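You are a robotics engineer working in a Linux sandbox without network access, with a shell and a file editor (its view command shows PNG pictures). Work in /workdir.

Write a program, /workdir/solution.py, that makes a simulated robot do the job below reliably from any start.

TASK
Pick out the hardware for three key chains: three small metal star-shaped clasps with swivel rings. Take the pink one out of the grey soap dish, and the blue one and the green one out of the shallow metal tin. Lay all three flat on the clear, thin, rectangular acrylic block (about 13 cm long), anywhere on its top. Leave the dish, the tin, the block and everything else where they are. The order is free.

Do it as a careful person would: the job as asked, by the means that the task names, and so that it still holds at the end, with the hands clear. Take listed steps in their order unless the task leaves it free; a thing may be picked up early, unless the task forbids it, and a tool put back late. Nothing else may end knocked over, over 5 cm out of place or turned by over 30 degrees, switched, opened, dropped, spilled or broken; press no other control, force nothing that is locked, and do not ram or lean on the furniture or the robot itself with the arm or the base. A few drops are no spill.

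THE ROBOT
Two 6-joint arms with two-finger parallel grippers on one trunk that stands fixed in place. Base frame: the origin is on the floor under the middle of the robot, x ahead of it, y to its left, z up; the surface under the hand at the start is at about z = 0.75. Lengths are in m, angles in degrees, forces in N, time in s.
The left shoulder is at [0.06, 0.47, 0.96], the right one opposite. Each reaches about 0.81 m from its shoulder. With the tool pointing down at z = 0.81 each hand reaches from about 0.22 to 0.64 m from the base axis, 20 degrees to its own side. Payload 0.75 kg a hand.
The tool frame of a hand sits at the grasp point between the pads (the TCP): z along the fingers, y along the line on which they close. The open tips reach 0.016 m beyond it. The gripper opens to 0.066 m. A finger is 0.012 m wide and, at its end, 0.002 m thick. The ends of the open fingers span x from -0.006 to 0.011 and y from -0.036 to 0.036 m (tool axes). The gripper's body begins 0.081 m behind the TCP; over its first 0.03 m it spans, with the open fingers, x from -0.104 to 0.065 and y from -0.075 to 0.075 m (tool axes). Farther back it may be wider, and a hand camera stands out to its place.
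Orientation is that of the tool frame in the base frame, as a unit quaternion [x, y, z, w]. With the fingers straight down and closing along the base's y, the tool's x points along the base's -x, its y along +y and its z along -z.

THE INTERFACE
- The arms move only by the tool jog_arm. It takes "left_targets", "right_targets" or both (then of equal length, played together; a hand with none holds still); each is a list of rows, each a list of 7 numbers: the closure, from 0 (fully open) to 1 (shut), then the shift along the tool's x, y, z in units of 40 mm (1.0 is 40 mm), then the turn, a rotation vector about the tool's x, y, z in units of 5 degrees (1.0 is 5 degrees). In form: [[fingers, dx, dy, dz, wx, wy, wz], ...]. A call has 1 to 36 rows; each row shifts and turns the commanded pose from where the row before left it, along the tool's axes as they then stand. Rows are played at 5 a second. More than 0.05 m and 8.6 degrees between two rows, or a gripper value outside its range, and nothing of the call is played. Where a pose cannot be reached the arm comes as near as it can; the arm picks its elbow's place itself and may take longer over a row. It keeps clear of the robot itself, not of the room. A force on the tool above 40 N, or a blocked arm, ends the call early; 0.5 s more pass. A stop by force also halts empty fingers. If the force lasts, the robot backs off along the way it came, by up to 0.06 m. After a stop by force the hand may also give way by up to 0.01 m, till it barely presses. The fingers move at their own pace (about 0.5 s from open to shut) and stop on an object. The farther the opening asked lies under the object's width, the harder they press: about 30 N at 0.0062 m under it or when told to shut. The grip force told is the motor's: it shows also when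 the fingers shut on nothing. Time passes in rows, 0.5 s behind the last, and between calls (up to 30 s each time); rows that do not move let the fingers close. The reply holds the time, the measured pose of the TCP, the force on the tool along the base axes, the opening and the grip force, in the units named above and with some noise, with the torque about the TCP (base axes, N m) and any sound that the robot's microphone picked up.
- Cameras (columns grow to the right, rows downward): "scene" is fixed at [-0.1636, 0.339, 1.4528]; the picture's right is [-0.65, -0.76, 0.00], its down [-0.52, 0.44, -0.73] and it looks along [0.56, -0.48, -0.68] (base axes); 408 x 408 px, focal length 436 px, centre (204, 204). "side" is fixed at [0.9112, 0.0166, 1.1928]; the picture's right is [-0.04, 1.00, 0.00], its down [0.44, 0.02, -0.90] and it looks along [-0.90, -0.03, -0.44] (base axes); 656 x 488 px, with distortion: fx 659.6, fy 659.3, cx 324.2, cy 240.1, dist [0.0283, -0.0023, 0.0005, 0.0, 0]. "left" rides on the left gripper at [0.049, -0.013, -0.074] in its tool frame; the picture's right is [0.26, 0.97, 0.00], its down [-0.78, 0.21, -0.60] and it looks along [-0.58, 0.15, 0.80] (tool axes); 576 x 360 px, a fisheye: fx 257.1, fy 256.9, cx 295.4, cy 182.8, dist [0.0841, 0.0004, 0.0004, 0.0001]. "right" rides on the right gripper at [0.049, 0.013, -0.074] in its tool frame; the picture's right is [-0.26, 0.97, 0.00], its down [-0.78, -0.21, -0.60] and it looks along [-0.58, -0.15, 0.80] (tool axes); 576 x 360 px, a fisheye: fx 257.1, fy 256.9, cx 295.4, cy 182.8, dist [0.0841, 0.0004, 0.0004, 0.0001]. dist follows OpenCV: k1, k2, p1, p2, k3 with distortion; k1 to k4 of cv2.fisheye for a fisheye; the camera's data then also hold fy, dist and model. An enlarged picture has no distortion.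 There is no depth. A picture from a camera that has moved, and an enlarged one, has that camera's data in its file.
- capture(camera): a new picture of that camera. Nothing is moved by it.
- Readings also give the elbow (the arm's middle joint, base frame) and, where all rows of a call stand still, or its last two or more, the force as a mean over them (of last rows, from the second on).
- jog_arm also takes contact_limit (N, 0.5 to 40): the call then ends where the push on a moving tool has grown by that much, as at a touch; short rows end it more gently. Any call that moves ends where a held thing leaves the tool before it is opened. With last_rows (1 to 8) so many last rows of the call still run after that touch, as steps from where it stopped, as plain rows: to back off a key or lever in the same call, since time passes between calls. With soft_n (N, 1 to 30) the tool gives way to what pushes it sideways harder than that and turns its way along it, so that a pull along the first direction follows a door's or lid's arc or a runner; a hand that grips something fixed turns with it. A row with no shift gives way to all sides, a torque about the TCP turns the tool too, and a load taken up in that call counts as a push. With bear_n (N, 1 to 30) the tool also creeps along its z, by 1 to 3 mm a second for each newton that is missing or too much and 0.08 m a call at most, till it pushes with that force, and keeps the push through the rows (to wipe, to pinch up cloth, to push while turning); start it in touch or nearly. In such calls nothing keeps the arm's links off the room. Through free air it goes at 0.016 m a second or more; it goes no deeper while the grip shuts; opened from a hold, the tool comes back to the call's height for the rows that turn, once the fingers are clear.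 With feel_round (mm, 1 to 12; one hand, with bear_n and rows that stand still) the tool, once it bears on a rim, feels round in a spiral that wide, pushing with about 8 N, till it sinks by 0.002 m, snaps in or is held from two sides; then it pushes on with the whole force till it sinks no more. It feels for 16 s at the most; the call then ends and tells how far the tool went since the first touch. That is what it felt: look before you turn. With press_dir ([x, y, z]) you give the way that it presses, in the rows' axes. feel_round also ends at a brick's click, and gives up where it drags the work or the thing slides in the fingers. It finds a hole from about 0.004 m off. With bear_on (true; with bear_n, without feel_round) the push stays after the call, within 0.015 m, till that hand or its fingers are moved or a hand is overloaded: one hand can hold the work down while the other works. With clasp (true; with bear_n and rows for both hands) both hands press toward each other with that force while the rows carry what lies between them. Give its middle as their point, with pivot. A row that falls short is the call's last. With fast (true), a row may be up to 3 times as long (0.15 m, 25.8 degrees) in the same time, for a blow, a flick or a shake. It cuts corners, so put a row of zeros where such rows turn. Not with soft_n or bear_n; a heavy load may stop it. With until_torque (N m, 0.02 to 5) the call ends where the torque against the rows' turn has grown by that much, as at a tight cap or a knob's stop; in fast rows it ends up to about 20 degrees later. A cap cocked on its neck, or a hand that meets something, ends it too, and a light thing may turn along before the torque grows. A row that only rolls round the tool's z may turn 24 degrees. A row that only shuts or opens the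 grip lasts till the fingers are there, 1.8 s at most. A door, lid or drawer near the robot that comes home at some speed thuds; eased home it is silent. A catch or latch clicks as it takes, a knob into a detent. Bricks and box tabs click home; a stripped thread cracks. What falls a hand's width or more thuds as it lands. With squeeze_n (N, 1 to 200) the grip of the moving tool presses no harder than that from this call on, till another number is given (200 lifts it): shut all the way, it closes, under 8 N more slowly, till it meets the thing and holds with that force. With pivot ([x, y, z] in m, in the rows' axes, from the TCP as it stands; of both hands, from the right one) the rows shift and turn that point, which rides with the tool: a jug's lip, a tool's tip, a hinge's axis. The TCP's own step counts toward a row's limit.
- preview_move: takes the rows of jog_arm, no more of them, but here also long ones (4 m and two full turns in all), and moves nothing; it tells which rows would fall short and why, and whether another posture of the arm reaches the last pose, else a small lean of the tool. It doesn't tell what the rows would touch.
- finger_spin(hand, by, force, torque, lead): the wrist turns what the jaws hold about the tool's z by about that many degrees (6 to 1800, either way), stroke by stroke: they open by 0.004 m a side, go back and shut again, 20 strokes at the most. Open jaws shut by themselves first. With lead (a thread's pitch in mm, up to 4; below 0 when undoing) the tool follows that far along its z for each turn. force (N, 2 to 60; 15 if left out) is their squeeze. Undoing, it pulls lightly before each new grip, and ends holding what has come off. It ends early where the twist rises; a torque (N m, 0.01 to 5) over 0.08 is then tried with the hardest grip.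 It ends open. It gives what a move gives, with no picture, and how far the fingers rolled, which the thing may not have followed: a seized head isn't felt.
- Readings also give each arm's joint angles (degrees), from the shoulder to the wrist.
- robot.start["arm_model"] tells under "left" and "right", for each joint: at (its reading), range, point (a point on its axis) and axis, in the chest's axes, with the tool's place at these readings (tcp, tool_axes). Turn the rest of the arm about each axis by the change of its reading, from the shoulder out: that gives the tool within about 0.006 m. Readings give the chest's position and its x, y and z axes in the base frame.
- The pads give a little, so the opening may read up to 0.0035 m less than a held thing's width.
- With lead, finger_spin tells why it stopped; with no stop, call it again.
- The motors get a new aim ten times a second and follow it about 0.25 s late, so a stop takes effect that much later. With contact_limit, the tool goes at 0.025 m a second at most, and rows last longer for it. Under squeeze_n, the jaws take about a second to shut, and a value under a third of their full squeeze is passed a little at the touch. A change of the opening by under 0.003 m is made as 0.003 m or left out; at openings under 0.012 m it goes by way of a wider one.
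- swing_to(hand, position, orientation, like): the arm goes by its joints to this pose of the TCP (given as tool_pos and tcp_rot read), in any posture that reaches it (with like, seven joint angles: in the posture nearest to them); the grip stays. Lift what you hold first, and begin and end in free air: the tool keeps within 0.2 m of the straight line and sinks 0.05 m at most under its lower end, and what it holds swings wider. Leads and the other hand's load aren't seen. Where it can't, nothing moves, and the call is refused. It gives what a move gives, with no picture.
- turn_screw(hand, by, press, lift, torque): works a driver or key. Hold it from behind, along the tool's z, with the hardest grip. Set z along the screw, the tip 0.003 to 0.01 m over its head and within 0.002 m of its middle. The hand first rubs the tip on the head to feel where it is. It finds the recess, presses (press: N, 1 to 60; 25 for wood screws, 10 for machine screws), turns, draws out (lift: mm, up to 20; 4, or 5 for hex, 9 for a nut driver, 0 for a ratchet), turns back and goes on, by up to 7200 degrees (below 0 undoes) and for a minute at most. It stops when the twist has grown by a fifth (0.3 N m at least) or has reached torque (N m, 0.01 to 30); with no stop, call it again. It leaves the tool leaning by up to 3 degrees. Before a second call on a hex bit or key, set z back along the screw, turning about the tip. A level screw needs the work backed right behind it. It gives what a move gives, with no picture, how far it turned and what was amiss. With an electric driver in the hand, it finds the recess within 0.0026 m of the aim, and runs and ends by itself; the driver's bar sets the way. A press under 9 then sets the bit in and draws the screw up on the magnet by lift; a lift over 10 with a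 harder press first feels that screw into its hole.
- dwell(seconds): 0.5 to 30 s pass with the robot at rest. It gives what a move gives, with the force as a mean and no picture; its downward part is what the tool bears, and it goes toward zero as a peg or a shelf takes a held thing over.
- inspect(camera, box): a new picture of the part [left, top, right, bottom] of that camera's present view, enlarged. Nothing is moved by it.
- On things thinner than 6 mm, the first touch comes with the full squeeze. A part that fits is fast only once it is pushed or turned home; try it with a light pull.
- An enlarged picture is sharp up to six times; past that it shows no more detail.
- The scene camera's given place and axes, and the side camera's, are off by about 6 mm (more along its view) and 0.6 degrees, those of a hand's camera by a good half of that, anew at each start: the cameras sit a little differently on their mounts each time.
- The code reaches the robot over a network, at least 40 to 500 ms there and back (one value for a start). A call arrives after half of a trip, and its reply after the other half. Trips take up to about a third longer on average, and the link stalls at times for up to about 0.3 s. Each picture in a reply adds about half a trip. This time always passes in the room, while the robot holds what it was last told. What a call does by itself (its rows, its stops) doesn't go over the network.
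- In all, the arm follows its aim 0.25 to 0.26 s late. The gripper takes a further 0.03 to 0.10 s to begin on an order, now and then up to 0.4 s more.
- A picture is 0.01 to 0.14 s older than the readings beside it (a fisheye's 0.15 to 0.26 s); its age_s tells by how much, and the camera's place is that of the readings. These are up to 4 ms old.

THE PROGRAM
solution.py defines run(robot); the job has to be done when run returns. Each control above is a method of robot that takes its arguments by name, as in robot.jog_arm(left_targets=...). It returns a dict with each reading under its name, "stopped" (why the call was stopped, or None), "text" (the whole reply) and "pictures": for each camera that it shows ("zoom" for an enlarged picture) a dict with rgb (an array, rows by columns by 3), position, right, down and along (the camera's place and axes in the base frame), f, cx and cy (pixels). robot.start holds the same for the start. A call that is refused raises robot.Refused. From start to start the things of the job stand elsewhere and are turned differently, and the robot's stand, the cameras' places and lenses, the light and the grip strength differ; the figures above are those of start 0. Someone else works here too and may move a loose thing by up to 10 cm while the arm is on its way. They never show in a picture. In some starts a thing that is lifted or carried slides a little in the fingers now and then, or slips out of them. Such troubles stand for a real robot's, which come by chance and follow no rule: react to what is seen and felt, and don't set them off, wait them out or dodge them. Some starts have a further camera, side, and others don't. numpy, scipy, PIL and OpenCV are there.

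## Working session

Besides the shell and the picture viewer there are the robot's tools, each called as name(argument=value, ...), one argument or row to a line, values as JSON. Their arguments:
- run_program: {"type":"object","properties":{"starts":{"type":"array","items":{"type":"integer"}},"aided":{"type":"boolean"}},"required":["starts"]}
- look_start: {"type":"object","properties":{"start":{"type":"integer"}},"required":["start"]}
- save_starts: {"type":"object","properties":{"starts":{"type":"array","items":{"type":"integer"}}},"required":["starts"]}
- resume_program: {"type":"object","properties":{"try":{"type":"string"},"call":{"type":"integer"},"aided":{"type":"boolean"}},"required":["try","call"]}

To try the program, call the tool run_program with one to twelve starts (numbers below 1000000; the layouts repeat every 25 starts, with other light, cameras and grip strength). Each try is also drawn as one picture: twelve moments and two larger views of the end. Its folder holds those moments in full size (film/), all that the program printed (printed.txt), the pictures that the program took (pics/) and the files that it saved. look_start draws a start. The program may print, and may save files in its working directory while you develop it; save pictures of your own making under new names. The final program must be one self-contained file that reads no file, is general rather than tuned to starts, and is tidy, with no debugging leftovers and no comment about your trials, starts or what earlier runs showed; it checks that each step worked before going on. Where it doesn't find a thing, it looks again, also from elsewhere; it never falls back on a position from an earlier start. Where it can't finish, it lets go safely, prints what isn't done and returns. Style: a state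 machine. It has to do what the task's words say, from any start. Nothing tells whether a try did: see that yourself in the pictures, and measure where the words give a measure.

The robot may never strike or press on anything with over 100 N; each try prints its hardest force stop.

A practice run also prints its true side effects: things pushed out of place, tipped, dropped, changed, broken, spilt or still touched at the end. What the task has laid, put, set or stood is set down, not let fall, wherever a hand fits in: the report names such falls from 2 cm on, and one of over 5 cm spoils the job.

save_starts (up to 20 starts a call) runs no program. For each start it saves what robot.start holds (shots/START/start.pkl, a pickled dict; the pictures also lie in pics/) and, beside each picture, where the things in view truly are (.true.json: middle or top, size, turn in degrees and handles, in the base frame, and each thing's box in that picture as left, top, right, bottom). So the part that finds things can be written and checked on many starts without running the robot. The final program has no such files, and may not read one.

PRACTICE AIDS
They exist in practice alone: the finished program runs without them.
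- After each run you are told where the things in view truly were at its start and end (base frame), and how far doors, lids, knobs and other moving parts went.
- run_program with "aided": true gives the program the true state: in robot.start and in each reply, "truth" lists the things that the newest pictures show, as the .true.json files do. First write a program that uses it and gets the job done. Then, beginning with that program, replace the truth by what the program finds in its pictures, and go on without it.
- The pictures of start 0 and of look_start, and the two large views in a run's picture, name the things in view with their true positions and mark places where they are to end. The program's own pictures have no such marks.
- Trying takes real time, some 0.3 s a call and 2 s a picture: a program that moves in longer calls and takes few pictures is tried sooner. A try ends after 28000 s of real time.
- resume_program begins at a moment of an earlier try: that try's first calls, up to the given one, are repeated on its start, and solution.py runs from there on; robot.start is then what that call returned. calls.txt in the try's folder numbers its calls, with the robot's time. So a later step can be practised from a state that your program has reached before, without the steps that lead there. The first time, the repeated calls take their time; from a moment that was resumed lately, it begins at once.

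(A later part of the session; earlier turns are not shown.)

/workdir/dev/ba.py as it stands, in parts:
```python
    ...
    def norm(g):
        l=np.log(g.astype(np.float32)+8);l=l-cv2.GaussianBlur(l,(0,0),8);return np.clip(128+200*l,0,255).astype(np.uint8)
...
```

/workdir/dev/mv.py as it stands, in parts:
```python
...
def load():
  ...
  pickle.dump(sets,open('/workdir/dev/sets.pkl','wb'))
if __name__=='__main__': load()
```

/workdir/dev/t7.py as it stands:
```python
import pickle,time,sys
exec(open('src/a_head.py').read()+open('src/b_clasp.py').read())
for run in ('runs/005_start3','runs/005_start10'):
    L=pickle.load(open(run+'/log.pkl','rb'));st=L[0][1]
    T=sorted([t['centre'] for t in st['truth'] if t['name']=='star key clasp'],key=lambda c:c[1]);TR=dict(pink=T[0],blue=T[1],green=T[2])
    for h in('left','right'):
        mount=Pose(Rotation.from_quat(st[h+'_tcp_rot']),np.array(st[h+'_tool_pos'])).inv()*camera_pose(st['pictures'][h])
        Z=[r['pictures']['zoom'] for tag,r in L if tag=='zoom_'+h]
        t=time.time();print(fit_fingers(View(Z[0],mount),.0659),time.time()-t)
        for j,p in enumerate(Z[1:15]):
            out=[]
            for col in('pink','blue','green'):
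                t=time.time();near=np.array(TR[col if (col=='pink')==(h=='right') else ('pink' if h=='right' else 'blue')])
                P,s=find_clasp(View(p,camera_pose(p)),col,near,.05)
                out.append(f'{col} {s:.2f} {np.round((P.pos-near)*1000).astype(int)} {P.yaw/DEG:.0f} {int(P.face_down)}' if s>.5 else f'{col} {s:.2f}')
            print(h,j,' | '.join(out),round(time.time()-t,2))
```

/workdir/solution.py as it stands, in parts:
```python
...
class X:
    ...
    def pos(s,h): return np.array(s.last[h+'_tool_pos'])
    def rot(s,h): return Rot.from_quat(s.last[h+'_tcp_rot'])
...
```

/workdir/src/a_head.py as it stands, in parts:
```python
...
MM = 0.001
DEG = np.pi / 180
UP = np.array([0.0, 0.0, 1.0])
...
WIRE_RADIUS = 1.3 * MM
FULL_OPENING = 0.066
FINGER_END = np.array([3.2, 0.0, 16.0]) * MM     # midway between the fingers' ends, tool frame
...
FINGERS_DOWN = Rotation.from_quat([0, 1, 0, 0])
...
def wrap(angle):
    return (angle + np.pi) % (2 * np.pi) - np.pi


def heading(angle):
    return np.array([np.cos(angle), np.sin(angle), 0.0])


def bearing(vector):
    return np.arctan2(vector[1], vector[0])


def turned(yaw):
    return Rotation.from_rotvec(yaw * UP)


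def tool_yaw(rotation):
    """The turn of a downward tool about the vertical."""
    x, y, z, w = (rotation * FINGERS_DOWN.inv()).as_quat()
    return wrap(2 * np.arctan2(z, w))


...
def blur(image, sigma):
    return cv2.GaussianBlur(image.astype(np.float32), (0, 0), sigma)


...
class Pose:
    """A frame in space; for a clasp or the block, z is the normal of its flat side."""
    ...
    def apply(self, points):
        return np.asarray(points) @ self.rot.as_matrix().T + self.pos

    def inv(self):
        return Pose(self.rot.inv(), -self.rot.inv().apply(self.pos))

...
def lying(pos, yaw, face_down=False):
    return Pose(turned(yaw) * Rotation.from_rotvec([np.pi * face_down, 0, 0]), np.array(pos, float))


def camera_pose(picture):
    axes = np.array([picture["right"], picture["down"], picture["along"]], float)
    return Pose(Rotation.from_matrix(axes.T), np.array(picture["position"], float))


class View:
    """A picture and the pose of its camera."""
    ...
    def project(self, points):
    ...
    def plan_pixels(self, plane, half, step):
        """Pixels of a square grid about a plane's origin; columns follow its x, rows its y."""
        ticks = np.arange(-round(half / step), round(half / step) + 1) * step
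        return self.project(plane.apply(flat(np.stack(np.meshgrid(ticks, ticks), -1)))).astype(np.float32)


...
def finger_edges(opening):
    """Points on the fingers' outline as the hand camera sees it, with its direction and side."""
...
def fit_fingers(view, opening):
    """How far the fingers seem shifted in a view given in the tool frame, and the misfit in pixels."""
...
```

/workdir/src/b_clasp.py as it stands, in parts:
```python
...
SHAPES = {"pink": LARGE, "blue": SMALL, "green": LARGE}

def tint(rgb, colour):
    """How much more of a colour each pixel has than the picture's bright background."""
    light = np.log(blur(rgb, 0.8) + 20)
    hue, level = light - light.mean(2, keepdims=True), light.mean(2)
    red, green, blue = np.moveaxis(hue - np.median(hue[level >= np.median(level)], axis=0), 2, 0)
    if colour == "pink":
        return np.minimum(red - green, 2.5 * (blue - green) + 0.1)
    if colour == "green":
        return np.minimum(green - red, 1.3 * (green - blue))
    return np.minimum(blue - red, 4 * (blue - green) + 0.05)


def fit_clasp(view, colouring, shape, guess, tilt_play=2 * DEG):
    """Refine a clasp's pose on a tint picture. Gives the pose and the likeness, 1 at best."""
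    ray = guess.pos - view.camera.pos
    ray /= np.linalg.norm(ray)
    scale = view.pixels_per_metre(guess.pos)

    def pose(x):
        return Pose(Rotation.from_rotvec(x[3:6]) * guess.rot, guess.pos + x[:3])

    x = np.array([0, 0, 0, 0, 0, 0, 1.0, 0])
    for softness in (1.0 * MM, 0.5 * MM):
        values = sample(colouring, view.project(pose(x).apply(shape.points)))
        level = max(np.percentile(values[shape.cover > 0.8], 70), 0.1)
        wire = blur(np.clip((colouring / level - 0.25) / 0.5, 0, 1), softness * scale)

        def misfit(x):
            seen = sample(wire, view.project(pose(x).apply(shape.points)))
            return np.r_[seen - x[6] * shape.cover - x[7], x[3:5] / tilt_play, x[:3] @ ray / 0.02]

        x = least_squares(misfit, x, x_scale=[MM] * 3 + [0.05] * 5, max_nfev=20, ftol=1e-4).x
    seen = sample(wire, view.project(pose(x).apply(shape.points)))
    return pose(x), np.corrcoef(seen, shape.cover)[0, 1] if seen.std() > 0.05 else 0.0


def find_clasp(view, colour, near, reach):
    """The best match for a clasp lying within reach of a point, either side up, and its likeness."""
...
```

View /workdir/dev/a.png

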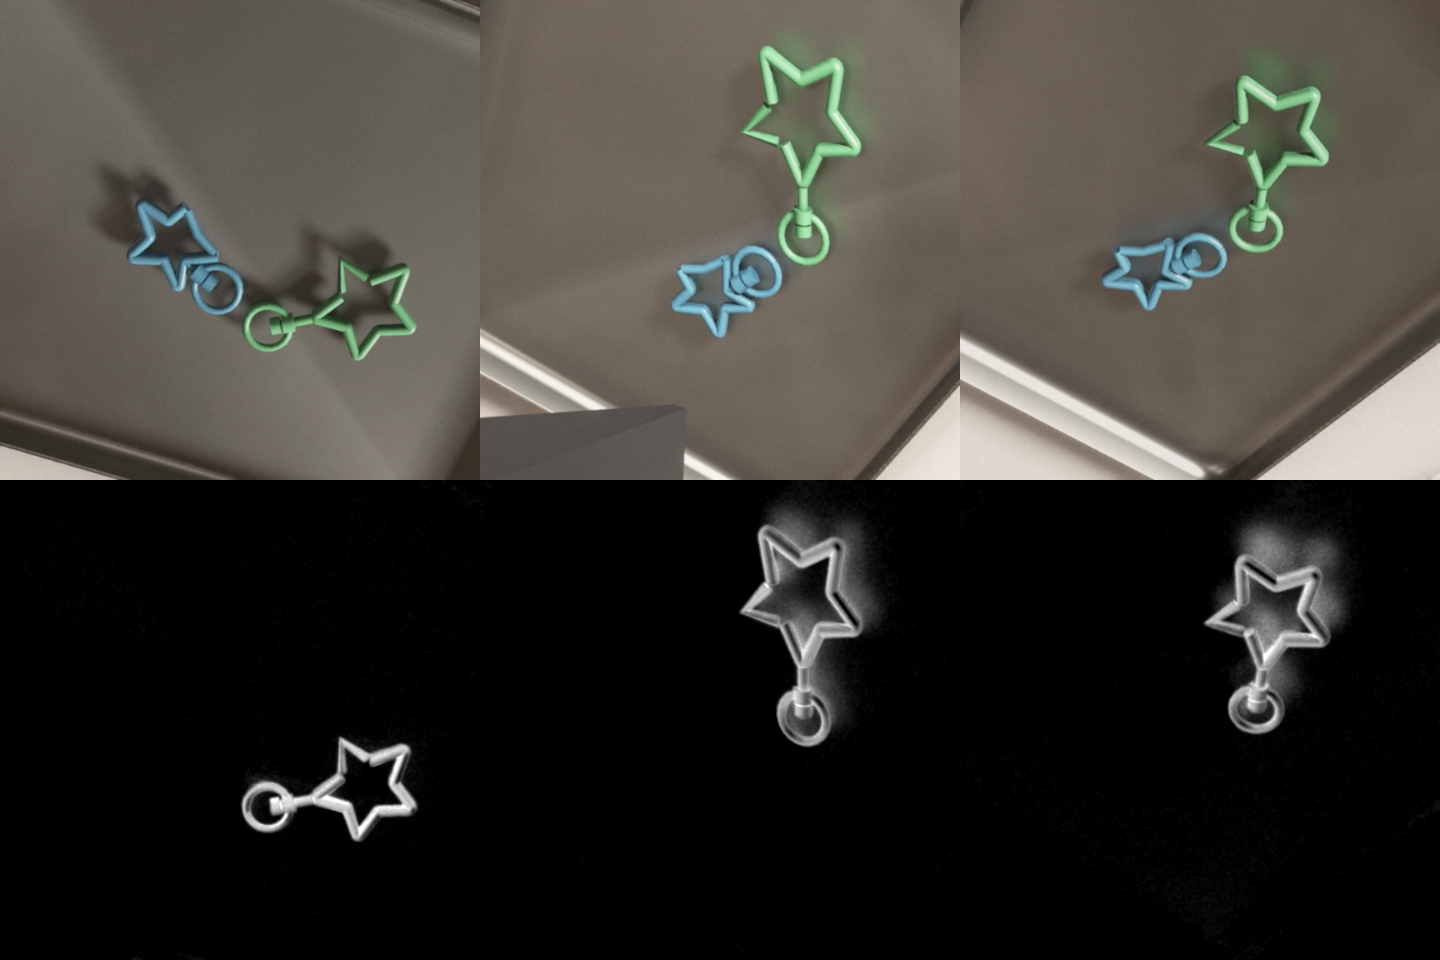

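```bash
cd /workdir; python3 - <<'E'
s=open('/workdir/src/b_clasp.py').read()
a=s.index("def tint("); b=s.index("def fit_clasp")
s=s[:a]+'''def tint(rgb, colour):
    """How much more of a colour each pixel has than the picture's bright background."""
    light = blur(rgb, 0.8) + 1
    level = light.mean(2)
    white = np.median((light / level[..., None])[level >= np.median(level)], axis=0)
    red, green, blue = np.moveaxis(light / white / 160, 2, 0)
    if colour == "pink":
        return np.minimum(red - green, 2.5 * (blue - green) + 0.1)
    if colour == "green":
        return np.minimum(green - red, 1.3 * (green - blue))
    return np.minimum(blue - red, 4 * (blue - green) + 0.05)


'''+s[b:]
open('/workdir/src/b_clasp.py','w').write(s)
E
python3 dev/t7.py | cut -c1-100
```

```text
(array([ 0.00090388, -0.00361185, -0.00419402]), np.float64(0.26960823306239545)) 0.2015836238861084
left 0 pink 0.00 | blue 0.97 [-3 -9  4] 58 0 | green 0.97 [ 0 -9  2] -61 0 0.23
left 1 pink 0.00 | blue 0.98 [-4 -9  6] 57 0 | green 0.94 [-1 -9  3] -61 0 0.27
left 2 pink 0.00 | blue 0.96 [-2 -9  3] 58 0 | green 0.96 [ 1 -9  1] -61 0 0.27
left 3 pink 0.00 | blue 0.97 [ -3 -10   5] 58 0 | green 0.92 [  0 -10   2] -61 0 0.24
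left 4 pink 0.00 | blue 0.97 [-3 -8  5] 58 0 | green 0.91 [ 0 -8  2] -61 0 0.27
left 5 pink 0.00 | blue 0.97 [-3 -7  4] 58 0 | green 0.96 [ 0 -7  2] -61 0 0.25
left 6 pink 0.00 | blue 0.97 [-3 -6  5] 58 0 | green 0.96 [ 0 -6  3] -61 0 0.24
left 7 pink 0.00 | blue 0.98 [-5 -5  4] 57 0 | green 0.94 [-3 -5  4] -61 0 0.24
left 8 pink 0.00 | blue 0.97 [-5 -4  3] 58 0 | green 0.94 [-3 -3  5] -62 0 0.25
left 9 pink 0.00 | blue 0.98 [-5 -6  5] 57 0 | green 0.94 [-2 -6  3] -61 0 0.22
left 10 pink 0.00 | blue 0.96 [-5 -6  4] 57 0 | green 0.85 [-4 -4  5] -61 0 0.29
left 11 pink 0.00 | blue 0.95 [-6 -4  4] 57 0 | green 0.91 [-4 -2  5] -61 0 0.25
left 12 pink 0.00 | blue 0.97 [-5 -3  4] 57 0 | green 0.96 [-3 -3  4] -61 0 0.24
left 13 pink 0.00 | blue 0.96 [-6 -3  4] 57 0 | green 0.93 [-3 -2  3] -61 0 0.22
(array([ 0.00190504,  0.0001853 , -0.00304438]), np.float64(0.2575682058104397)) 0.1514110565185547
right 0 pink 0.98 [ 6 -3  3] -57 0 | blue 0.25 | green 0.00 0.26
right 1 pink 0.98 [12 -2  7] -58 0 | blue 0.15 | green 0.00 0.25
right 2 pink 0.97 [ 0 -5 -1] -57 0 | blue 0.34 | green 0.00 0.26
right 3 pink 0.96 [7 3 5] -57 0 | blue 0.23 | green 0.00 0.26
right 4 pink 0.96 [1 4 4] -57 0 | blue 0.38 | green 0.00 0.22
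right 5 pink 0.98 [ 1 -2  2] -57 0 | blue 0.32 | green 0.00 0.24
right 6 pink 0.98 [ 0 -1  2] -57 0 | blue 0.00 | green 0.00 0.24
right 7 pink 0.97 [ 3 -8 -3] -57 0 | blue 0.26 | green 0.00 0.24
right 8 pink 0.97 [ 6 -2  2] -57 0 | blue 0.30 | green 0.00 0.23
right 9 pink 0.96 [  0 -15  -6] -58 0 | blue 0.22 | green 0.00 0.31
right 10 pink 0.96 [-4 -8 -5] -57 0 | blue 0.08 | green 0.00 0.35
right 11 pink 0.95 [-6 -2 -2] -57 0 | blue 0.20 | green 0.00 0.24
right 12 pink 0.97 [ 0 -4 -1] -57 0 | blue 0.10 | green 0.00 0.24
right 13 pink 0.96 [-2 -2 -1] -57 0 | blue 0.00 | green 0.00 0.24
(array([ 0.00346559, -0.00116744, -0.0057564 ]), np.float64(0.20578074307223915)) 0.1355798244476318
left 0 pink 0.00 | blue 0.97 [-2  7  4] 56 0 | green 0.95 [3 7 4] -63 0 0.25
left 1 pink 0.00 | blue 0.98 [-5  6  0] 55 0 | green 0.94 [0 6 0] -63 0 0.21
left 2 pink 0.00 | blue 0.95 [1 7 6] 56 0 | green 0.95 [5 7 7] -63 0 0.25
left 3 pink 0.00 | blue 0.96 [-1  4  5] 55 0 | green 0.93 [5 4 4] -64 0 0.23
left 4 pink 0.00 | blue 0.96 [-3  2  4] 55 0 | green 0.92 [2 2 5] -64 0 0.24
left 5 pink 0.00 | blue 0.97 [-3  4  3] 55 0 | green 0.95 [1 4 4] -64 0 0.27
left 6 pink 0.00 | blue 0.97 [-4  2  4] 55 0 | green 0.94 [0 2 4] -64 0 0.24
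left 7 pink 0.00 | blue 0.98 [-5  9 -2] 55 0 | green 0.91 [ 0  9 -1] -63 0 0.26
left 8 pink 0.00 | blue 0.96 [-7 11 -4] 56 0 | green 0.87 [-3 13  1] -63 0 0.25
left 9 pink 0.00 | blue 0.97 [-2  8  0] 55 0 | green 0.92 [3 8 0] -64 0 0.23
left 10 pink 0.00 | blue 0.96 [-7  7 -5] 55 0 | green 0.88 [-3  9 -2] -63 0 0.22
left 11 pink 0.00 | blue 0.94 [-7  4 -3] 54 0 | green 0.89 [-3  5  0] -64 0 0.21
left 12 pink 0.00 | blue 0.97 [-5  6  0] 54 0 | green 0.92 [-1  7  1] -63 0 0.23
left 13 pink 0.00 | blue 0.96 [-6  4 -1] 54 0 | green 0.92 [-2  5  2] -64 0 0.21
(array([ 3.60032879e-03,  2.41348619e-05, -2.31243196e-04]), np.float64(0.42979012625134033)) 0.0961
right 0 pink 0.97 [-7 13  1] -65 0 | blue 0.00 | green 0.00 0.23
right 1 pink 0.98 [-8 13 -2] -65 0 | blue 0.00 | green 0.00 0.26
right 2 pink 0.97 [-5 12  4] -66 0 | blue 0.00 | green 0.00 0.24
right 3 pink 0.96 [-8 13  1] -66 0 | blue 0.00 | green 0.00 0.25
right 4 pink 0.95 [-6  8  1] -66 0 | blue 0.00 | green 0.00 0.26
right 5 pink 0.97 [-6  8  1] -66 0 | blue 0.00 | green 0.00 0.24
right 6 pink 0.97 [-6  6  0] -66 0 | blue 0.00 | green 0.00 0.27
right 7 pink 0.97 [-1  8  4] -66 0 | blue 0.00 | green 0.00 0.22
right 8 pink 0.96 [-3  9  3] -66 0 | blue 0.00 | green 0.00 0.25
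right 9 pink 0.96 [1 7 4] -65 0 | blue 0.00 | green 0.00 0.29
right 10 pink 0.96 [1 6 7] -66 0 | blue 0.00 | green 0.00 0.29
right 11 pink 0.95 [0 2 5] -66 0 | blue 0.00 | green 0.00 0.23
right 12 pink 0.97 [-1  4  2] -66 0 | blue 0.00 | green 0.00 0.26
right 13 pink 0.97 [-1  2  2] -66 0 | blue 0.00 | green 0.00 0.27
```

```bash
cd /workdir; cat > src/d_arm.py <<'E'

# ---------------------------------------------------------------- arms

class Trouble(Exception):
    """A step did not work; the state machine backs off and tries again."""


class Arm:
    """One arm with its hand camera. Targets are poses of the fingers' ends in the room."""
    ENDS = Pose(Rotation.identity(), FINGER_END)
    UPRIGHT_REACH = 0.575       # from the shoulder, with the fingers straight down
    HAND_LENGTH = 0.2           # from the wrist to the TCP

    def __init__(self, robot, side):
        self.robot, self.side, start = robot, side, robot.start
        self.shoulder = np.add(start["chest position"], start["arm_model"][side]["point"][1])
        self.outward = np.sign(self.shoulder[1])
        self.lens = start["pictures"][side]
        self.take_readings(start)
        self.aim = self.reading
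        self.mount = self.reading.inv() * camera_pose(self.lens)
        self.finger_shift = np.zeros(3)
        self.skew = Rotation.identity()     # turns the orientation as read into the true one
        self.skew_known = False
        self.opening = FULL_OPENING

    def take_readings(self, reply):
        self.reading = Pose(Rotation.from_quat(reply[self.side + "_tcp_rot"]),
                            np.array(reply[self.side + "_tool_pos"], float))
        self.width = reply[self.side + "_width"]

    @property
    def tool(self):
        return Pose(self.skew * self.reading.rot, self.reading.pos)

    @property
    def ends(self):
        return self.tool * self.ENDS

    @property
    def camera(self):
        return self.tool * Pose(self.mount.rot, self.mount.pos - self.finger_shift)

    def wrist_angle(self, yaw, pos):
        return wrap(yaw - bearing(pos - self.shoulder))

    def lean_needed(self, pos):
        excess = np.linalg.norm((pos - self.shoulder)[:2]) - self.UPRIGHT_REACH
        return np.arcsin(np.clip(excess / self.HAND_LENGTH, 0, 0.8))

    def target(self, pos, yaw):
        """Fingers down at a place, leaning outward only as far as the reach asks."""
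        hinge = heading(bearing(pos - self.shoulder) - np.pi / 2)
        lean = Rotation.from_rotvec(self.lean_needed(pos) * hinge)
        return Pose(lean * turned(yaw) * FINGERS_DOWN, np.array(pos, float))

    def drive(self, goal, hold=0, **options):
        """Take the commanded TCP pose to a goal, turning the way that the wrist allows."""
        begin = self.aim
        spin = (self.wrist_angle(tool_yaw(goal.rot), goal.pos) - self.wrist_angle(tool_yaw(begin.rot), begin.pos)
                + wrap(bearing(goal.pos - self.shoulder) - bearing(begin.pos - self.shoulder)))
        tip = (turned(-spin) * goal.rot * begin.rot.inv()).as_rotvec()
        count = int(max(np.linalg.norm(goal.pos - begin.pos) / 0.025, (abs(spin) + np.linalg.norm(tip)) / (8 * DEG))) + 1
        poses = [Pose(turned(share * spin) * Rotation.from_rotvec(share * tip) * begin.rot,
                      begin.pos + share * (goal.pos - begin.pos)) for share in np.linspace(0, 1, count + 1)]
        steps = [a.inv() * b for a, b in zip(poses, poses[1:] + [goal] * hold)] if not hold else \
            [a.inv() * b for a, b in zip(poses + [goal] * hold, poses[1:] + [goal] * hold)]
        rows = [np.r_[1 - self.opening / FULL_OPENING, step.pos / 0.04, step.rot.as_rotvec() / (5 * DEG)].tolist()
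                for step in steps]
        for first in range(0, len(rows), 36):
            reply = self.robot.jog_arm(**{self.side + "_targets": rows[first:first + 36]}, **options)
            self.take_readings(reply)
            if reply["stopped"] or "out of reach" in reply["text"] or "would meet" in reply["text"]:
                self.aim = self.reading
                raise Trouble(f"the {self.side} arm was stopped: {reply['stopped'] or 'it cannot get there'}")
        self.aim = goal

    def move(self, target, hold=0):
        """Command a pose; the soft arm comes to rest within about a centimetre of it."""
        tool = target * self.ENDS.inv()
        self.drive(Pose(self.skew.inv() * tool.rot, tool.pos), hold)

    def nudge(self, target, hold=0):
        """Add what is missing between the present pose and a target to the command."""
        tool = target * self.ENDS.inv()
        turn = self.skew.inv() * tool.rot * self.reading.rot.inv()
        self.drive(Pose(turn * self.aim.rot, self.aim.pos + tool.pos - self.reading.pos), hold)

    def settle(self, target, tolerance=1 * MM):
        """Work through the joints' friction until the hand is at a target, or a little above it."""
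        for _ in range(8):
            miss = self.ends.pos - target.pos
            if (np.linalg.norm(miss[:2]) < tolerance and -2 * MM < miss[2] < 3 * MM
                    and (self.ends.rot * target.rot.inv()).magnitude() < 0.7 * DEG):
                break
            self.nudge(target)

    def touch_down(self, target, push):
        """Sink onto what lies at about the target's height, until the command is ahead by push."""
        free_lag = None
        for _ in range(30):
            height = self.ends.pos[2]
            step = np.clip((height - target.pos[2]) / 2, 2 * MM, 5 * MM)
            self.nudge(Pose(target.rot, np.r_[target.pos[:2], height - step]))
            lag = self.reading.pos[2] - self.aim.pos[2]
            if height - self.ends.pos[2] > 0.6 * step:
                free_lag = lag
            elif free_lag is not None and lag - free_lag > push:
                return
            if self.ends.pos[2] < target.pos[2] - 0.012:
                break
        raise Trouble("the hand met nothing to touch down on")

    def grip(self, opening, **options):
        self.opening = opening
        self.drive(self.aim, hold=6, **options)

    def enlarge(self, box):
        picture = self.robot.inspect(camera=self.side, box=[int(edge) for edge in box])["pictures"]["zoom"]
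        self.reading = camera_pose(picture) * self.mount.inv()
        return picture

    def look(self, point, reach):
        """An enlarged view of the level square that reaches so far about a point."""
        wide = View(self.lens, self.camera)
        pixels = wide.plan_pixels(lying(point, tool_yaw(self.tool.rot)), reach, reach / 4).reshape(-1, 2)
        low, high = np.maximum(pixels.min(0), [60, 0]), np.minimum(pixels.max(0), wide.size - [60, 0])
        if np.any(high - low < 20):
            raise Trouble("the place to look at is out of view")
        return View(self.enlarge([*low, *high]), self.camera)

    def calibrate_fingers(self):
        """Find where the camera truly sits relative to the open fingers."""
        wide = View(self.lens, self.mount)
        pixels = wide.project(finger_edges(self.width)[0])
        picture = self.enlarge([*(pixels.min(0) - 30), *(pixels.max(0) + 30)])
        self.finger_shift, misfit = fit_fingers(View(picture, self.mount), self.width)
        return misfit < 1.0

    def calibrate_skew(self, sightings):
        """Find the error of the orientation readings from sightings of one still point.

        Each sighting holds the tool's reading and the point in the camera's frame. The arm's
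        small shifts are read well, so only the right skew makes them all agree.
        """
        camera = Pose(self.mount.rot, self.mount.pos - self.finger_shift)
        before = self.skew

        def places(x):
            skew = Rotation.from_rotvec(x[:3]) * before
            return np.array([(Pose(skew * tool.rot, tool.pos) * camera).apply(x[3] * point) for tool, point in sightings])

        def misfit(x):
            spread = places(x) - places(x).mean(0)
            return np.r_[spread.ravel() / (0.7 * MM), x[:3] / (6 * DEG), (x[3] - 1) / 0.01]

        fit = least_squares(misfit, [0, 0, 0, 1], x_scale=0.01)
        if np.abs(fit.fun[:-4]).max() > 5:
            raise Trouble("the clasp did not keep still")
        self.skew, self.skew_known = Rotation.from_rotvec(fit.x[:3]) * before, True
        return places(fit.x)[-1]

E
python3 - <<'E'
s=open('/workdir/src/d_arm.py').read()
a=s.index("        steps = [a.inv() * b for"); b=s.index("        rows = [np.r_")
s=s[:a]+"        poses += [goal] * hold\n        steps = [a.inv() * b for a, b in zip(poses, poses[1:])]\n"+s[b:]
open('/workdir/src/d_arm.py','w').write(s)
E
cat > dev/spy.py <<'E'

# ================= development harness
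import pickle
class Spy:
    def __init__(s, robot):
        s.r = robot; s.start = robot.start; s.Refused = robot.Refused; s.log = [('start', {}, robot.start)]; s.truth = robot.start.get('truth')
    def __getattr__(s, name):
        def call(**kw):
            r = getattr(s.r, name)(**kw); s.log.append((name, kw, r))
            if r.get('truth'): s.truth = r['truth']
            return r
        return call
    def note(s, tag, **kw): s.log.append(('note', dict(kw, tag=tag), {}))
    def save(s): pickle.dump(s.log, open('log.pkl', 'wb'))
def mm(v): return np.round(np.array(v) * 1000, 1)
def dg(r): return np.round(r.as_rotvec() / DEG, 1)
E
cat > dev/exp5.py <<'E'
def see(arm,colour,near,reach):
    view=arm.look(near,reach+.035); P,s=find_clasp(view,colour,near,reach)
    if s<.6: raise Trouble('lost %s %.2f'%(colour,s))
    return P,s
def run(robot):
    robot=Spy(robot)
    try: main(robot)
    finally: robot.save()
def main(robot):
    T=sorted([t['centre'] for t in robot.start['truth'] if t['name']=='star key clasp'],key=lambda c:c[1]);TR=dict(pink=T[0],blue=T[1],green=T[2])
    arms={h:Arm(robot,h) for h in('left','right')}
    for a in arms.values():
        a.move(a.target(np.array([.3,.3*a.outward,.92]),0),hold=2); print(a.side,a.calibrate_fingers(),mm(a.finger_shift))
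    for col in('green','blue','pink'):
      a=arms['right' if col=='pink' else 'left'];sh=SHAPES[col]
      try:
        X=np.array(TR[col]);a.opening=FULL_OPENING
        a.move(a.target(X+[0,0,.11],0),hold=2)
        P,s=see(a,col,X,.05)
        g=P*sh.grip
        yaw=min((g.yaw+np.pi/2,g.yaw-np.pi/2),key=lambda y:abs(a.wrist_angle(y,g.pos)))
        S=[]
        for d in((0,0,.11),(-.03,.03,.075),(-.03,-.03,.075),(0,0,.055),(0,0,.025)):
            a.move(a.target(P.pos+turned(yaw).apply(d),yaw),hold=2)
            Q,s=see(a,col,P.pos,.025);P=lying(Q.pos,Q.yaw,Q.face_down);S.append((a.reading,a.camera.inv().apply(P.pos)))
            print('  view',round(s,2),mm(P.pos-X),round(P.yaw/DEG,1),dg(Q.rot*P.rot.inv()))
        P=lying(a.calibrate_skew(S),P.yaw,P.face_down);print(col,'skew',dg(a.skew),mm(P.pos-X))
        a.opening=sh.grip_width+.011
        for hgt in(.018,.008):
            g=P*sh.grip;yaw+=wrap(2*(g.yaw+np.pi/2-yaw))/2
            t=a.target(g.pos+[0,0,hgt],yaw);n=len(robot.log);a.settle(t);a.drive(a.aim,hold=1)
            Q,s=see(a,col,P.pos,.015);P=lying(Q.pos,Q.yaw,Q.face_down)
            print('  settle',len(robot.log)-n,mm(a.ends.pos-t.pos),dg(a.ends.rot*t.rot.inv()),'view',round(s,2),mm(P.pos-X),round(P.yaw/DEG,1),dg(Q.rot*P.rot.inv()))
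        g=P*sh.grip;yaw+=wrap(2*(g.yaw+np.pi/2-yaw))/2;t=a.target(g.pos-WIRE_RADIUS*UP,yaw);n=len(robot.log)
        a.touch_down(t,4*MM)
        print('  down z,f',[(round(r[a.side+'_tool_pos'][2]*1000,1),r[a.side+'_wrist_force'][2]) for _,_,r in robot.log[n:]])
        Q,s=see(a,col,P.pos,.015);print('  touch',mm(a.ends.pos-t.pos),dg(a.ends.rot*t.rot.inv()),'grip in hand',mm((a.ends.inv()*Q*sh.grip).pos),round(s,2))
        a.grip(0,squeeze_n=12)
        Q,s=see(a,col,P.pos,.015);print('  closed',a.width,robot.log[-2][2][a.side+'_grasp_force'],'in hand',mm((a.ends.inv()*Q*sh.grip).pos),round(s,2))
        H=a.ends.inv()*Q
        up=Pose(t.rot,t.pos+.028*UP);a.move(Pose(t.rot,t.pos+.02*UP));a.settle(up,3*MM);a.drive(a.aim,hold=2)
        near=(a.ends*H).pos;view=a.look(near,.05);Q,s=find_clasp(view,col,near,.015);Q,s=fit_clasp(view,tint(view.rgb,col),sh,Q,30*DEG)
        print('  lifted',a.width,'in hand',mm((a.ends.inv()*Q*sh.grip).pos),round(s,2),dg(Q.rot*(a.ends*H).rot.inv()),[(t['centre'],t['tilt']) for t in robot.truth if t['name']=='star key clasp'])
        if 'side' in robot.start['pictures']:
            p=robot.start['pictures']['side'];uv=View(p,camera_pose(p)).project(near+.06*UP);robot.inspect(camera='side',box=[int(v) for v in(max(uv[0]-150,0),max(uv[1]-150,0),min(uv[0]+150,655),min(uv[1]+150,487))])
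        a.move(Pose(t.rot,t.pos+.01*UP));a.touch_down(t,2*MM);a.grip(sh.grip_width+.008)
      except Trouble as e: print('TROUBLE',e)
      a.move(Pose(a.ends.rot,a.ends.pos+.08*UP))
      if col!='green': a.move(a.target(np.array([.3,.3*a.outward,.92]),0))
E
cat src/a_head.py src/b_clasp.py src/d_arm.py dev/spy.py dev/exp5.py > solution.py; python3 -c "import solution"
```

```text
(no output)
```

run_program(
  starts=[0],
  aided=true,
)

```text
start 0: the program ran to its end; ended at 124 s after 112 calls; force stops 0; side effects: none; picture: runs/007_start0/film.png
truly, at the start (base frame, m): star key clasp middle [0.338, -0.219, 0.761], turned -95.0 degrees; acrylic block top [0.301, -0.06, 0.759], turned -87.0 degrees; star key clasp middle [0.371, 0.146, 0.756], turned -90.0 degrees; star key clasp middle [0.37, 0.196, 0.756], turned -90.0 degrees; green clasp gate middle [0.363, 0.187, 0.756], turned to -0.0 degrees (shut 0.0, open 28.0); green swivel ring middle [0.383, 0.173, 0.756], turned to 0.0 degrees (shut 0.0, open 360.0); blue swivel ring middle [0.377, 0.158, 0.756], turned to -0.0 degrees (shut 0.0, open 360.0); small baking tin middle [0.37, 0.17, 0.757], turned -90.0 degrees; blue clasp gate middle [0.365, 0.151, 0.756], turned to -0.0 degrees (shut 0.0, open 28.0); bottle cap middle [0.562, 0.096, 0.841], turned -43.0 degrees; paper cup middle [0.552, 0.168, 0.806], turned -90.0 degrees; thick paintbrush middle [0.481, -0.033, 0.845], turned 124.0 degrees; soap dish middle [0.34, -0.22, 0.762], turned 0.0 degrees; pink swivel ring middle [0.348, -0.242, 0.761], turned to 2.8 degrees (shut 0.0, open 360.0); thin paintbrush middle [0.485, -0.007, 0.826], turned 154.0 degrees; medium paintbrush middle [0.487, -0.018, 0.832],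 turned 127.0 degrees
truly, at the end (base frame, m): star key clasp middle [0.337, -0.219, 0.76], turned -97.0 degrees; acrylic block top [0.301, -0.06, 0.759], turned -87.0 degrees; star key clasp middle [0.37, 0.151, 0.756], turned -89.0 degrees; star key clasp middle [0.392, 0.206, 0.756], turned -143.0 degrees; pink swivel ring middle [0.346, -0.243, 0.762], turned to 3.7 degrees (shut 0.0, open 360.0); pink clasp gate middle [0.329, -0.227, 0.759], turned to -0.0 degrees (shut 0.0, open 28.0); soap dish middle [0.332, -0.218, 0.762], turned 0.0 degrees; unpainted bear middle [0.321, 0.41, 0.754], turned -75.0 degrees; green clasp gate middle [0.381, 0.207, 0.756], turned to -0.0 degrees (shut 0.0, open 28.0); small baking tin middle [0.362, 0.179, 0.757], turned -90.0 degrees; green swivel ring middle [0.382, 0.183, 0.756], turned to 0.0 degrees (shut 0.0, open 360.0); blue swivel ring middle [0.376, 0.164, 0.756], turned to 0.1 degrees (shut 0.0, open 360.0); blue clasp gate middle [0.364, 0.156, 0.756], turned to -0.0 degrees (shut 0.0, open 28.0); unpainted heart middle [0.384, 0.45, 0.754], turned -80.0 degrees; unpainted bear middle [0.301, 0.48, 0.754], turned -110.0 degrees; clay cat charm middle [0.41, -0.14, 0.757], turned -90.0 degrees
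truly, parts that move: green clasp gate turns from 0 (shut) to 28 (open) degrees: -0 at the start, -0 to -0 on the way, -0 at the end; green swivel ring turns from 0 (shut) to 360 (open) degrees: 0 at the start, 0 to 0 on the way, 0 at the end; blue swivel ring turns from 0 (shut) to 360 (open) degrees: -0 at the start, -0 to 0.1 on the way, 0.1 at the end; blue clasp gate turns from 0 (shut) to 28 (open) degrees: -0 at the start, -0 to 3.3 on the way, -0 at the end; pink swivel ring turns from 0 (shut) to 360 (open) degrees: 2.8 at the start, 2.8 to 3.7 on the way, 3.7 at the end; yellow swivel ring turns from -100 (shut) to 100 (open) degrees: -0 at the start, -0 to -0 on the way, -0 at the end; pink clasp gate turns from 0 (shut) to 28 (open) degrees: -0 at the start, -0 to -0 on the way, -0 at the end; pliers handle turns from 0 (shut) to 34 (open) degrees: -0 at the start, -0 to -0 on the way, -0 at the end
left True [-2.5  1.8 -0.3]
right True [ 1.2  0.6 -6.5]
  view 0.97 [-5.9 -5.7 -2. ] -57.3 [-1.1  0.9 -0. ]
  view 0.96 [-2.3 -5.8  0.2] -57.4 [-2.1  2.5 -0. ]
  view 0.97 [-1.8 -2.2 -1.4] -56.9 [-2.4  2.1 -0. ]
  view 0.97 [-2.8 -2.5 -1.7] -56.9 [-1.5  1.5 -0. ]
TROUBLE lost green 0.10
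  view 0.98 [-7.6 -5.1 -2.3] 61.7 [-0.9  0.3  0. ]
  view 0.97 [-3.7 -5.5  0.2] 61.9 [-1.7  0.7  0. ]
  view 0.98 [-3.1 -2.1 -2.6] 62.1 [-2.4  1.   0. ]
  view 0.98 [-4.1 -2.6 -3. ] 62.1 [-1.4  0.6  0. ]
  view 0.98 [-2.7 -1.3 -2.6] 62.3 [-1.5  0.6  0. ]
blue skew [ 2.6 -3.5 -3.3] [ 0.5  0.7 -2.6]
  settle 6 [ 0.1 -0.3 -1.2] [0.1 0.2 0. ] view 0.98 [ 0.5 -0.6 -2.1] 58.4 [-1.2 -0.5  0. ]
  settle 6 [-0.1  0.1 -0.9] [ 0.2  0.2 -0.1] view 0.98 [ 0.4 -0.5 -2. ] 58.4 [-1.2 -0.6  0. ]
  down z,f [(773.8, 4.8), (772.5, 5.1), (772.1, 9.8), (771.8, 13.5)]
  touch [ 1.6 -1.9  2.9] [-0.5 -0.1 -0.2] grip in hand [ 0.7 -1.   1.7] 0.97
  closed 0.0202 11.7 in hand [1.2 0.7 2.1] 0.96
  lifted 0.0202 in hand [1.1 0.7 2.3] 0.97 [-1.7 -0.2 -0.3] [([0.338, -0.219, 0.761], 1), ([0.373, 0.15, 0.78], 1), ([0.394, 0.202, 0.756], 0)]
  view 0.98 [-3.8 -0.1 -1. ] -70.9 [ 0.7  0.1 -0. ]
  view 0.96 [-1.2 -6.2 -1.4] -71.2 [ 1. -0. -0.]
  view 0.97 [2.6 0.4 0.6] -71.3 [0.8 0.6 0. ]
  view 0.97 [-1.4 -0.9 -0.4] -71.2 [ 0.8 -0.1 -0. ]
  view 0.98 [-0.8 -1.9 -0.3] -71.3 [ 1.  -0.1 -0. ]
pink skew [-1.5 -1.9  6.2] [ 1.2 -3.7  0.5]
  settle 9 [ 1.2  0.9 -0.6] [-0.  -0.2  0.2] view 0.97 [ 1.6 -3.   0.6] -64.8 [ 0.2 -1.2  0. ]
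  settle 5 [ 0.2  0.4 -0.6] [ 0.2 -0.   0.3] view 0.96 [ 1.6 -3.   0.6] -64.8 [ 0.5 -1.4  0. ]
  down z,f [(780.9, 5.4), (778.1, 6.0), (776.6, 7.1), (776.4, 11.6), (776.2, 14.7), (776.2, 18.0)]
  touch [ 1.3  0.  -0. ] [ 0.1 -0.2  0.4] grip in hand [-0.6  1.2 -1.1] 0.95
  closed 0.0253 11.2 in hand [-0.4 -0.1 -1.2] 0.95
  lifted 0.0253 in hand [-0.4 -0.1 -1.1] 0.96 [ 0.9 -1.9  0.1] [([0.338, -0.219, 0.788], 1), ([0.37, 0.151, 0.756], 0), ([0.392, 0.206, 0.756], 0)]
```

```bash
cd /workdir; cat > dev/trace.py <<'E'
import pickle,sys,numpy as np
L=pickle.load(open(sys.argv[1]+'/log.pkl','rb'));lo=int(sys.argv[2]) if len(sys.argv)>2 else 0;hi=int(sys.argv[3]) if len(sys.argv)>3 else 9999
seen={}
for i,(n,kw,r) in enumerate(L):
    ch=[]
    for t in r.get('truth',[]) or []:
        if t['name'] in('star key clasp','small baking tin','soap dish','acrylic block','paper rinse cup'):
            v=(tuple(t.get('centre',t.get('top'))),t.get('yaw'),t.get('tilt'))
            if v not in seen.setdefault(t['name'],set()): seen[t['name']].add(v);ch.append(f"{t['name'].split()[-1]}{v}")
    if not lo<=i<=hi: continue
    if n=='jog_arm':
        h='left' if 'left_targets' in kw else 'right';rows=np.array(kw[h+'_targets'])
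        if len(sys.argv)>2: print(i,h[0],len(rows),np.round(rows[:,1:4].sum(0)*40,1),np.round(np.array(r[h+'_tool_pos'])*1000,1),r[h+'_wrist_force'],r[h+'_width'],r['stopped'] or '',*ch)
        elif ch: print(i,n,*ch)
    elif ch or len(sys.argv)>2: print(i,n,kw.get('camera',kw.get('tag','')),*ch)
E
python3 dev/trace.py runs/007_start0 10 66
```

```text
10 inspect left
11 l 5 [  1.2 -56.6  -2.1] [349.6 226.6 840.9] [13.1, -9.8, -4.4] 0.0659 
12 inspect left
13 l 4 [-26.4  29.2  21.6] [366.8 192.9 828.7] [-11.5, 10.8, 2.5] 0.0659 
14 inspect left
15 l 4 [-0.7 -0.8 30.3] [370.2 188.6 801.4] [3.2, -3.0, 6.6] 0.0659  clasp((0.4, 0.197, 0.756), -142.0, 0)
16 inspect left
17 l 4 [ -0.6   5.5 -85.8] [367.9 191.1 868.5] [-1.7, 0.9, -8.7] 0.0659 
18 l 16 [-32.5 -15.6  -0.8] [374.9 148.9 884.4] [-12.3, 12.8, -1.9] 0.0659  cup((0.469, -0.009, 0.806), -90.0, 0)
19 inspect left
20 l 15 [ 1.6 -9.7  3.3] [367.1 140.7 883.6] [0.8, -0.8, 5.0] 0.0659 
21 inspect left
22 l 5 [27.5 28.5 34. ] [397.4 160.3 847.6] [-4.0, 3.7, 3.5] 0.0659 
23 inspect left
24 l 5 [  0.5 -56.1  -2.5] [345.2 175.8 838.8] [13.4, -12.5, -2.7] 0.0659 
25 inspect left
26 l 4 [-26.6  29.7  22.8] [368.2 143.4 826.4] [-11.0, 14.2, 0.5] 0.0659 
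27 inspect left
28 l 4 [-0.6 -0.8 30.3] [370.1 139.3 800.4] [4.2, -3.1, 5.7] 0.0659 
29 inspect left
30 l 2 [ 4.6 -0.6 12.7] [368.3 143.7 787.3] [0.2, 0.9, 4.8] 0.0301 
31 l 1 [ 0.3  2.4 -0.3] [368.8 145.5 784.8] [-7.5, 7.6, 4.3] 0.0301 
32 l 1 [-1.7  2.1 -2.7] [369.8 143.9 786.2] [-13.3, 11.5, 1.7] 0.0301 
33 l 1 [-0.2  0.9 -1.3] [370.3 143.7 786.4] [-10.8, 9.5, 1.6] 0.0301 
34 l 2 [0. 0. 0.] [370.5 143.8 786.6] [-9.2, 8.7, 0.7] 0.0301 
35 inspect left
36 l 1 [-0.5  0.3  8.4] [371.9 142.5 781.1] [-4.8, 3.4, 5.6] 0.0301 
37 l 1 [-0.3 -1.1  3.3] [372.5 142.2 778.4] [-4.5, 4.8, 5.2] 0.0301 
38 l 1 [-0.3 -1.9  0.6] [371.6 142.  777.6] [-2.4, 2.2, 3.8] 0.0301 
39 l 1 [ 0.  -1.1 -0.3] [370.1 142.5 777.2] [-6.0, 6.4, 3.1] 0.0301 
40 l 2 [0. 0. 0.] [370.  142.5 777.1] [-5.6, 6.2, 3.5] 0.0301 
41 inspect left
42 l 1 [0.3 0.2 4.1] [369.8 142.  773.8] [2.5, -2.0, 4.8] 0.0301 
43 l 1 [0.7 0.8 2.5] [370.6 141.6 772.5] [0.7, 0.0, 5.1] 0.0301 
44 l 1 [ 0.9 -0.2  2. ] [370.9 141.5 772.1] [-0.1, -0.1, 9.8] 0.0298 
45 l 1 [ 0.9 -0.5  2. ] [371.8 140.8 771.8] [6.1, -6.6, 13.5] 0.0294  clasp((0.372, 0.145, 0.756), -90.0, 0) clasp((0.401, 0.197, 0.756), -142.0, 0) tin((0.371, 0.169, 0.757), -90.0, 0)
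46 inspect left
47 l 7 [0. 0. 0.] [372.7 140.6 771.6] [8.5, -8.0, 10.6] 0.0202  clasp((0.374, 0.145, 0.756), -86.0, 0) clasp((0.398, 0.197, 0.756), -142.0, 0) tin((0.368, 0.17, 0.757), -90.0, 0)
48 inspect left
49 l 2 [ -2.4   2.  -25.9] [367.3 146.3 775.2] [2.9, -3.7, -8.4] 0.0202  clasp((0.369, 0.151, 0.759), -86.0, 2) clasp((0.394, 0.202, 0.756), -143.0, 0) tin((0.363, 0.175, 0.757), -90.0, 0)
50 l 1 [ -4.3   3.  -21.4] [370.6 145.  795.1] [-3.4, 2.5, -9.0] 0.0202  clasp((0.373, 0.15, 0.779), -86.0, 1)
51 l 3 [0. 0. 0.] [370.7 144.7 795.5] [-1.3, 1.2, -9.0] 0.0202  clasp((0.373, 0.15, 0.78), -86.0, 1)
52 inspect left
53 inspect side clasp((0.373, 0.149, 0.78), -86.0, 1)
54 l 2 [ 5.1 -3.1 31.3] [373.5 140.5 785.8] [3.0, -4.4, 5.1] 0.0202  clasp((0.376, 0.145, 0.77), -86.0, 0)
55 l 1 [ 1.5 -3.1  5.1] [371.3 143.1 779.6] [-2.9, 2.7, 3.0] 0.0202  clasp((0.373, 0.148, 0.763), -86.0, 1)
56 l 1 [-0.6 -0.3  5.1] [369.1 144.4 773.3] [-1.7, 2.9, 5.8] 0.0202  clasp((0.371, 0.149, 0.757), -86.0, 2)
57 l 1 [-1.5  2.   2.3] [370.9 142.3 771.9] [-1.3, 2.7, 6.5] 0.0202  clasp((0.373, 0.147, 0.756), -86.0, 1)
58 l 1 [ 0.1 -0.3  2. ] [371.7 141.5 771.6] [2.6, 0.5, 8.9] 0.0202  clasp((0.373, 0.146, 0.756), -86.0, 1)
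59 l 1 [ 0.7 -1.2  2. ] [371.8 141.4 771.6] [-2.4, 2.2, 9.7] 0.0202  clasp((0.373, 0.146, 0.756), -87.0, 0)
60 l 7 [0. 0. 0.] [371.6 141.  771.8] [-1.6, 3.1, 11.8] 0.0272  clasp((0.376, 0.144, 0.756), -86.0, 0) clasp((0.397, 0.201, 0.756), -143.0, 0) tin((0.366, 0.174, 0.757), -90.0, 0)
61 l 4 [ -5.9   0.4 -89.4] [368.5 145.2 837.3] [-3.3, 2.4, -8.8] 0.0272  clasp((0.37, 0.151, 0.756), -89.0, 0) clasp((0.392, 0.206, 0.756), -143.0, 0) tin((0.362, 0.179, 0.757), -90.0, 0)
62 l 15 [144.8  30.3 -87. ] [305.5 298.  932.5] [11.9, -8.1, -1.2] 0.0272 
63 r 7 [-38.  81.  49.] [ 339.5 -221.   889.6] [-9.9, -9.8, 1.3] 0.0659  block((0.301, -0.06, 0.754), -87.0, 0)
64 inspect right
65 r 9 [3.9 4.7 1. ] [ 337.  -215.8  889.5] [-2.5, -2.7, 2.1] 0.0659 
66 inspect right
```

View /workdir/runs/007_start0/film.png

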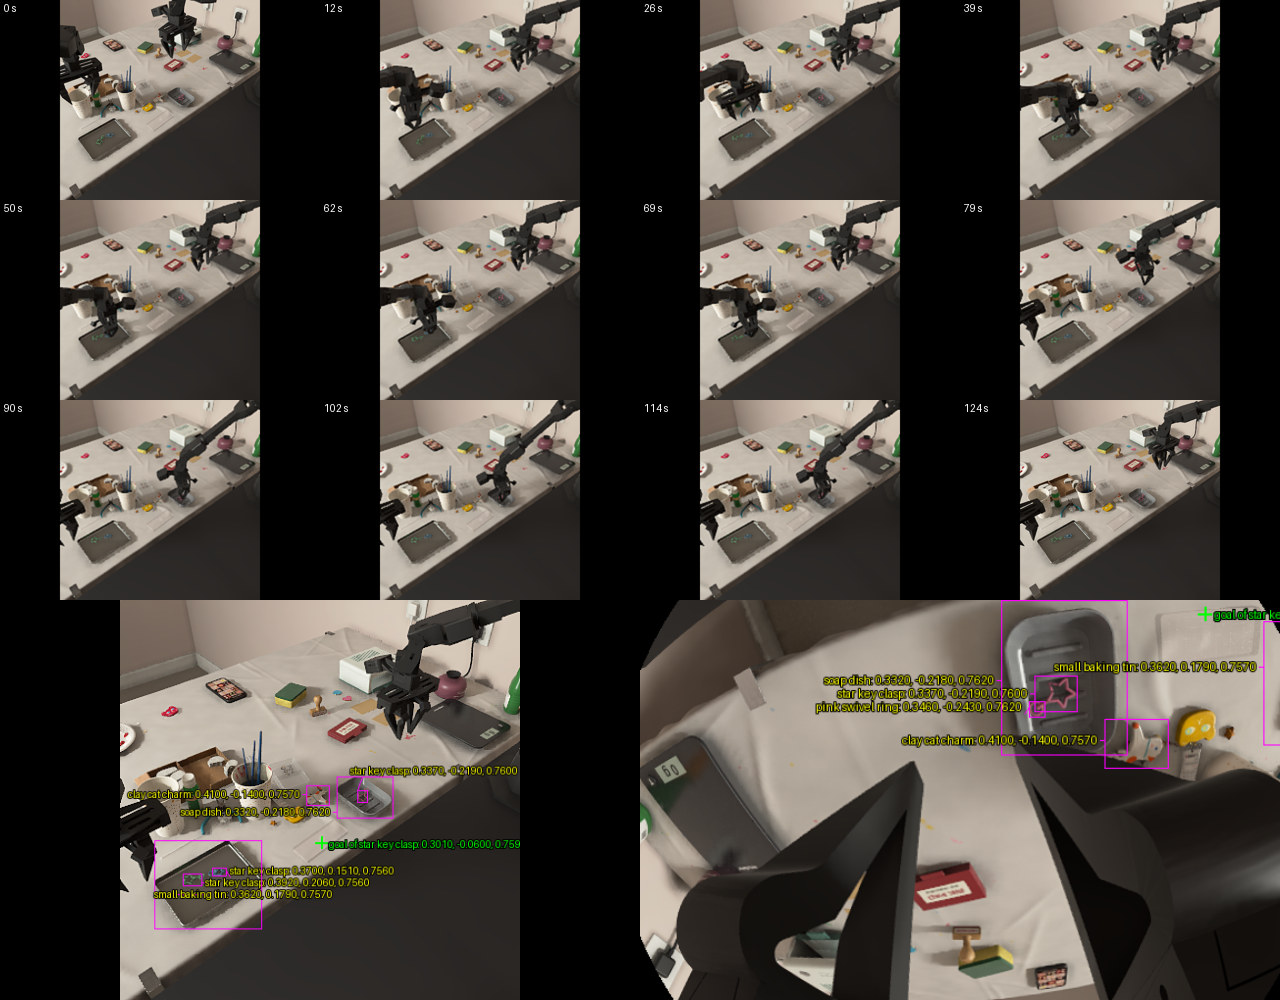

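```bash
cd /workdir; cat > dev/show.py <<'E'
import pickle,sys,numpy as np,cv2
def sheet(ims,cols,w,out='dev/a.png'):
    T=[]
    for im,lab in ims:
        s=w/max(im.shape[:2]);t=np.zeros((w,w,3),np.uint8);r=cv2.resize(im,None,fx=s,fy=s,interpolation=cv2.INTER_AREA if s<1 else cv2.INTER_CUBIC)[:w,:w];t[:r.shape[0],:r.shape[1]]=r[...,::-1]
        cv2.putText(t,str(lab),(3,14),0,.5,(0,255,255));T.append(t)
    T+=[np.zeros_like(T[0])]*(-len(T)%cols)
    cv2.imwrite(out,np.vstack([np.hstack(T[i:i+cols]) for i in range(0,len(T),cols)]))
if __name__=='__main__':
    L=pickle.load(open(sys.argv[1]+'/log.pkl','rb'))
    P=[i for i,(n,kw,r) in enumerate(L) if n in('inspect','capture')]
    idx=[int(a) for a in sys.argv[4:]] or P
    sheet([(list(L[i][2]['pictures'].values())[0]['rgb'],i) for i in idx],int(sys.argv[2]),int(sys.argv[3]))
    print(P)
E
python3 dev/show.py runs/007_start0 4 400 2 46 48 52 53 4 | tail -1;  python3 - <<'E'
import pickle
L=pickle.load(open('/workdir/runs/007_start0/log.pkl','rb'))
print([(i,kw) for i,(n,kw,r) in enumerate(L) if n=='inspect' and i>88])
E
```

```text
[2, 4, 6, 8, 10, 12, 14, 16, 19, 21, 23, 25, 27, 29, 35, 41, 46, 48, 52, 53, 64, 66, 68, 70, 72, 74, 83, 88, 95, 97, 101, 102]
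[(95, {'camera': 'right', 'box': [111, 0, 424, 251]}), (97, {'camera': 'right', 'box': [110, 0, 427, 247]}), (101, {'camera': 'right', 'box': [111, 0, 421, 254]}), (102, {'camera': 'side', 'box': [0, 145, 261, 445]})]
```

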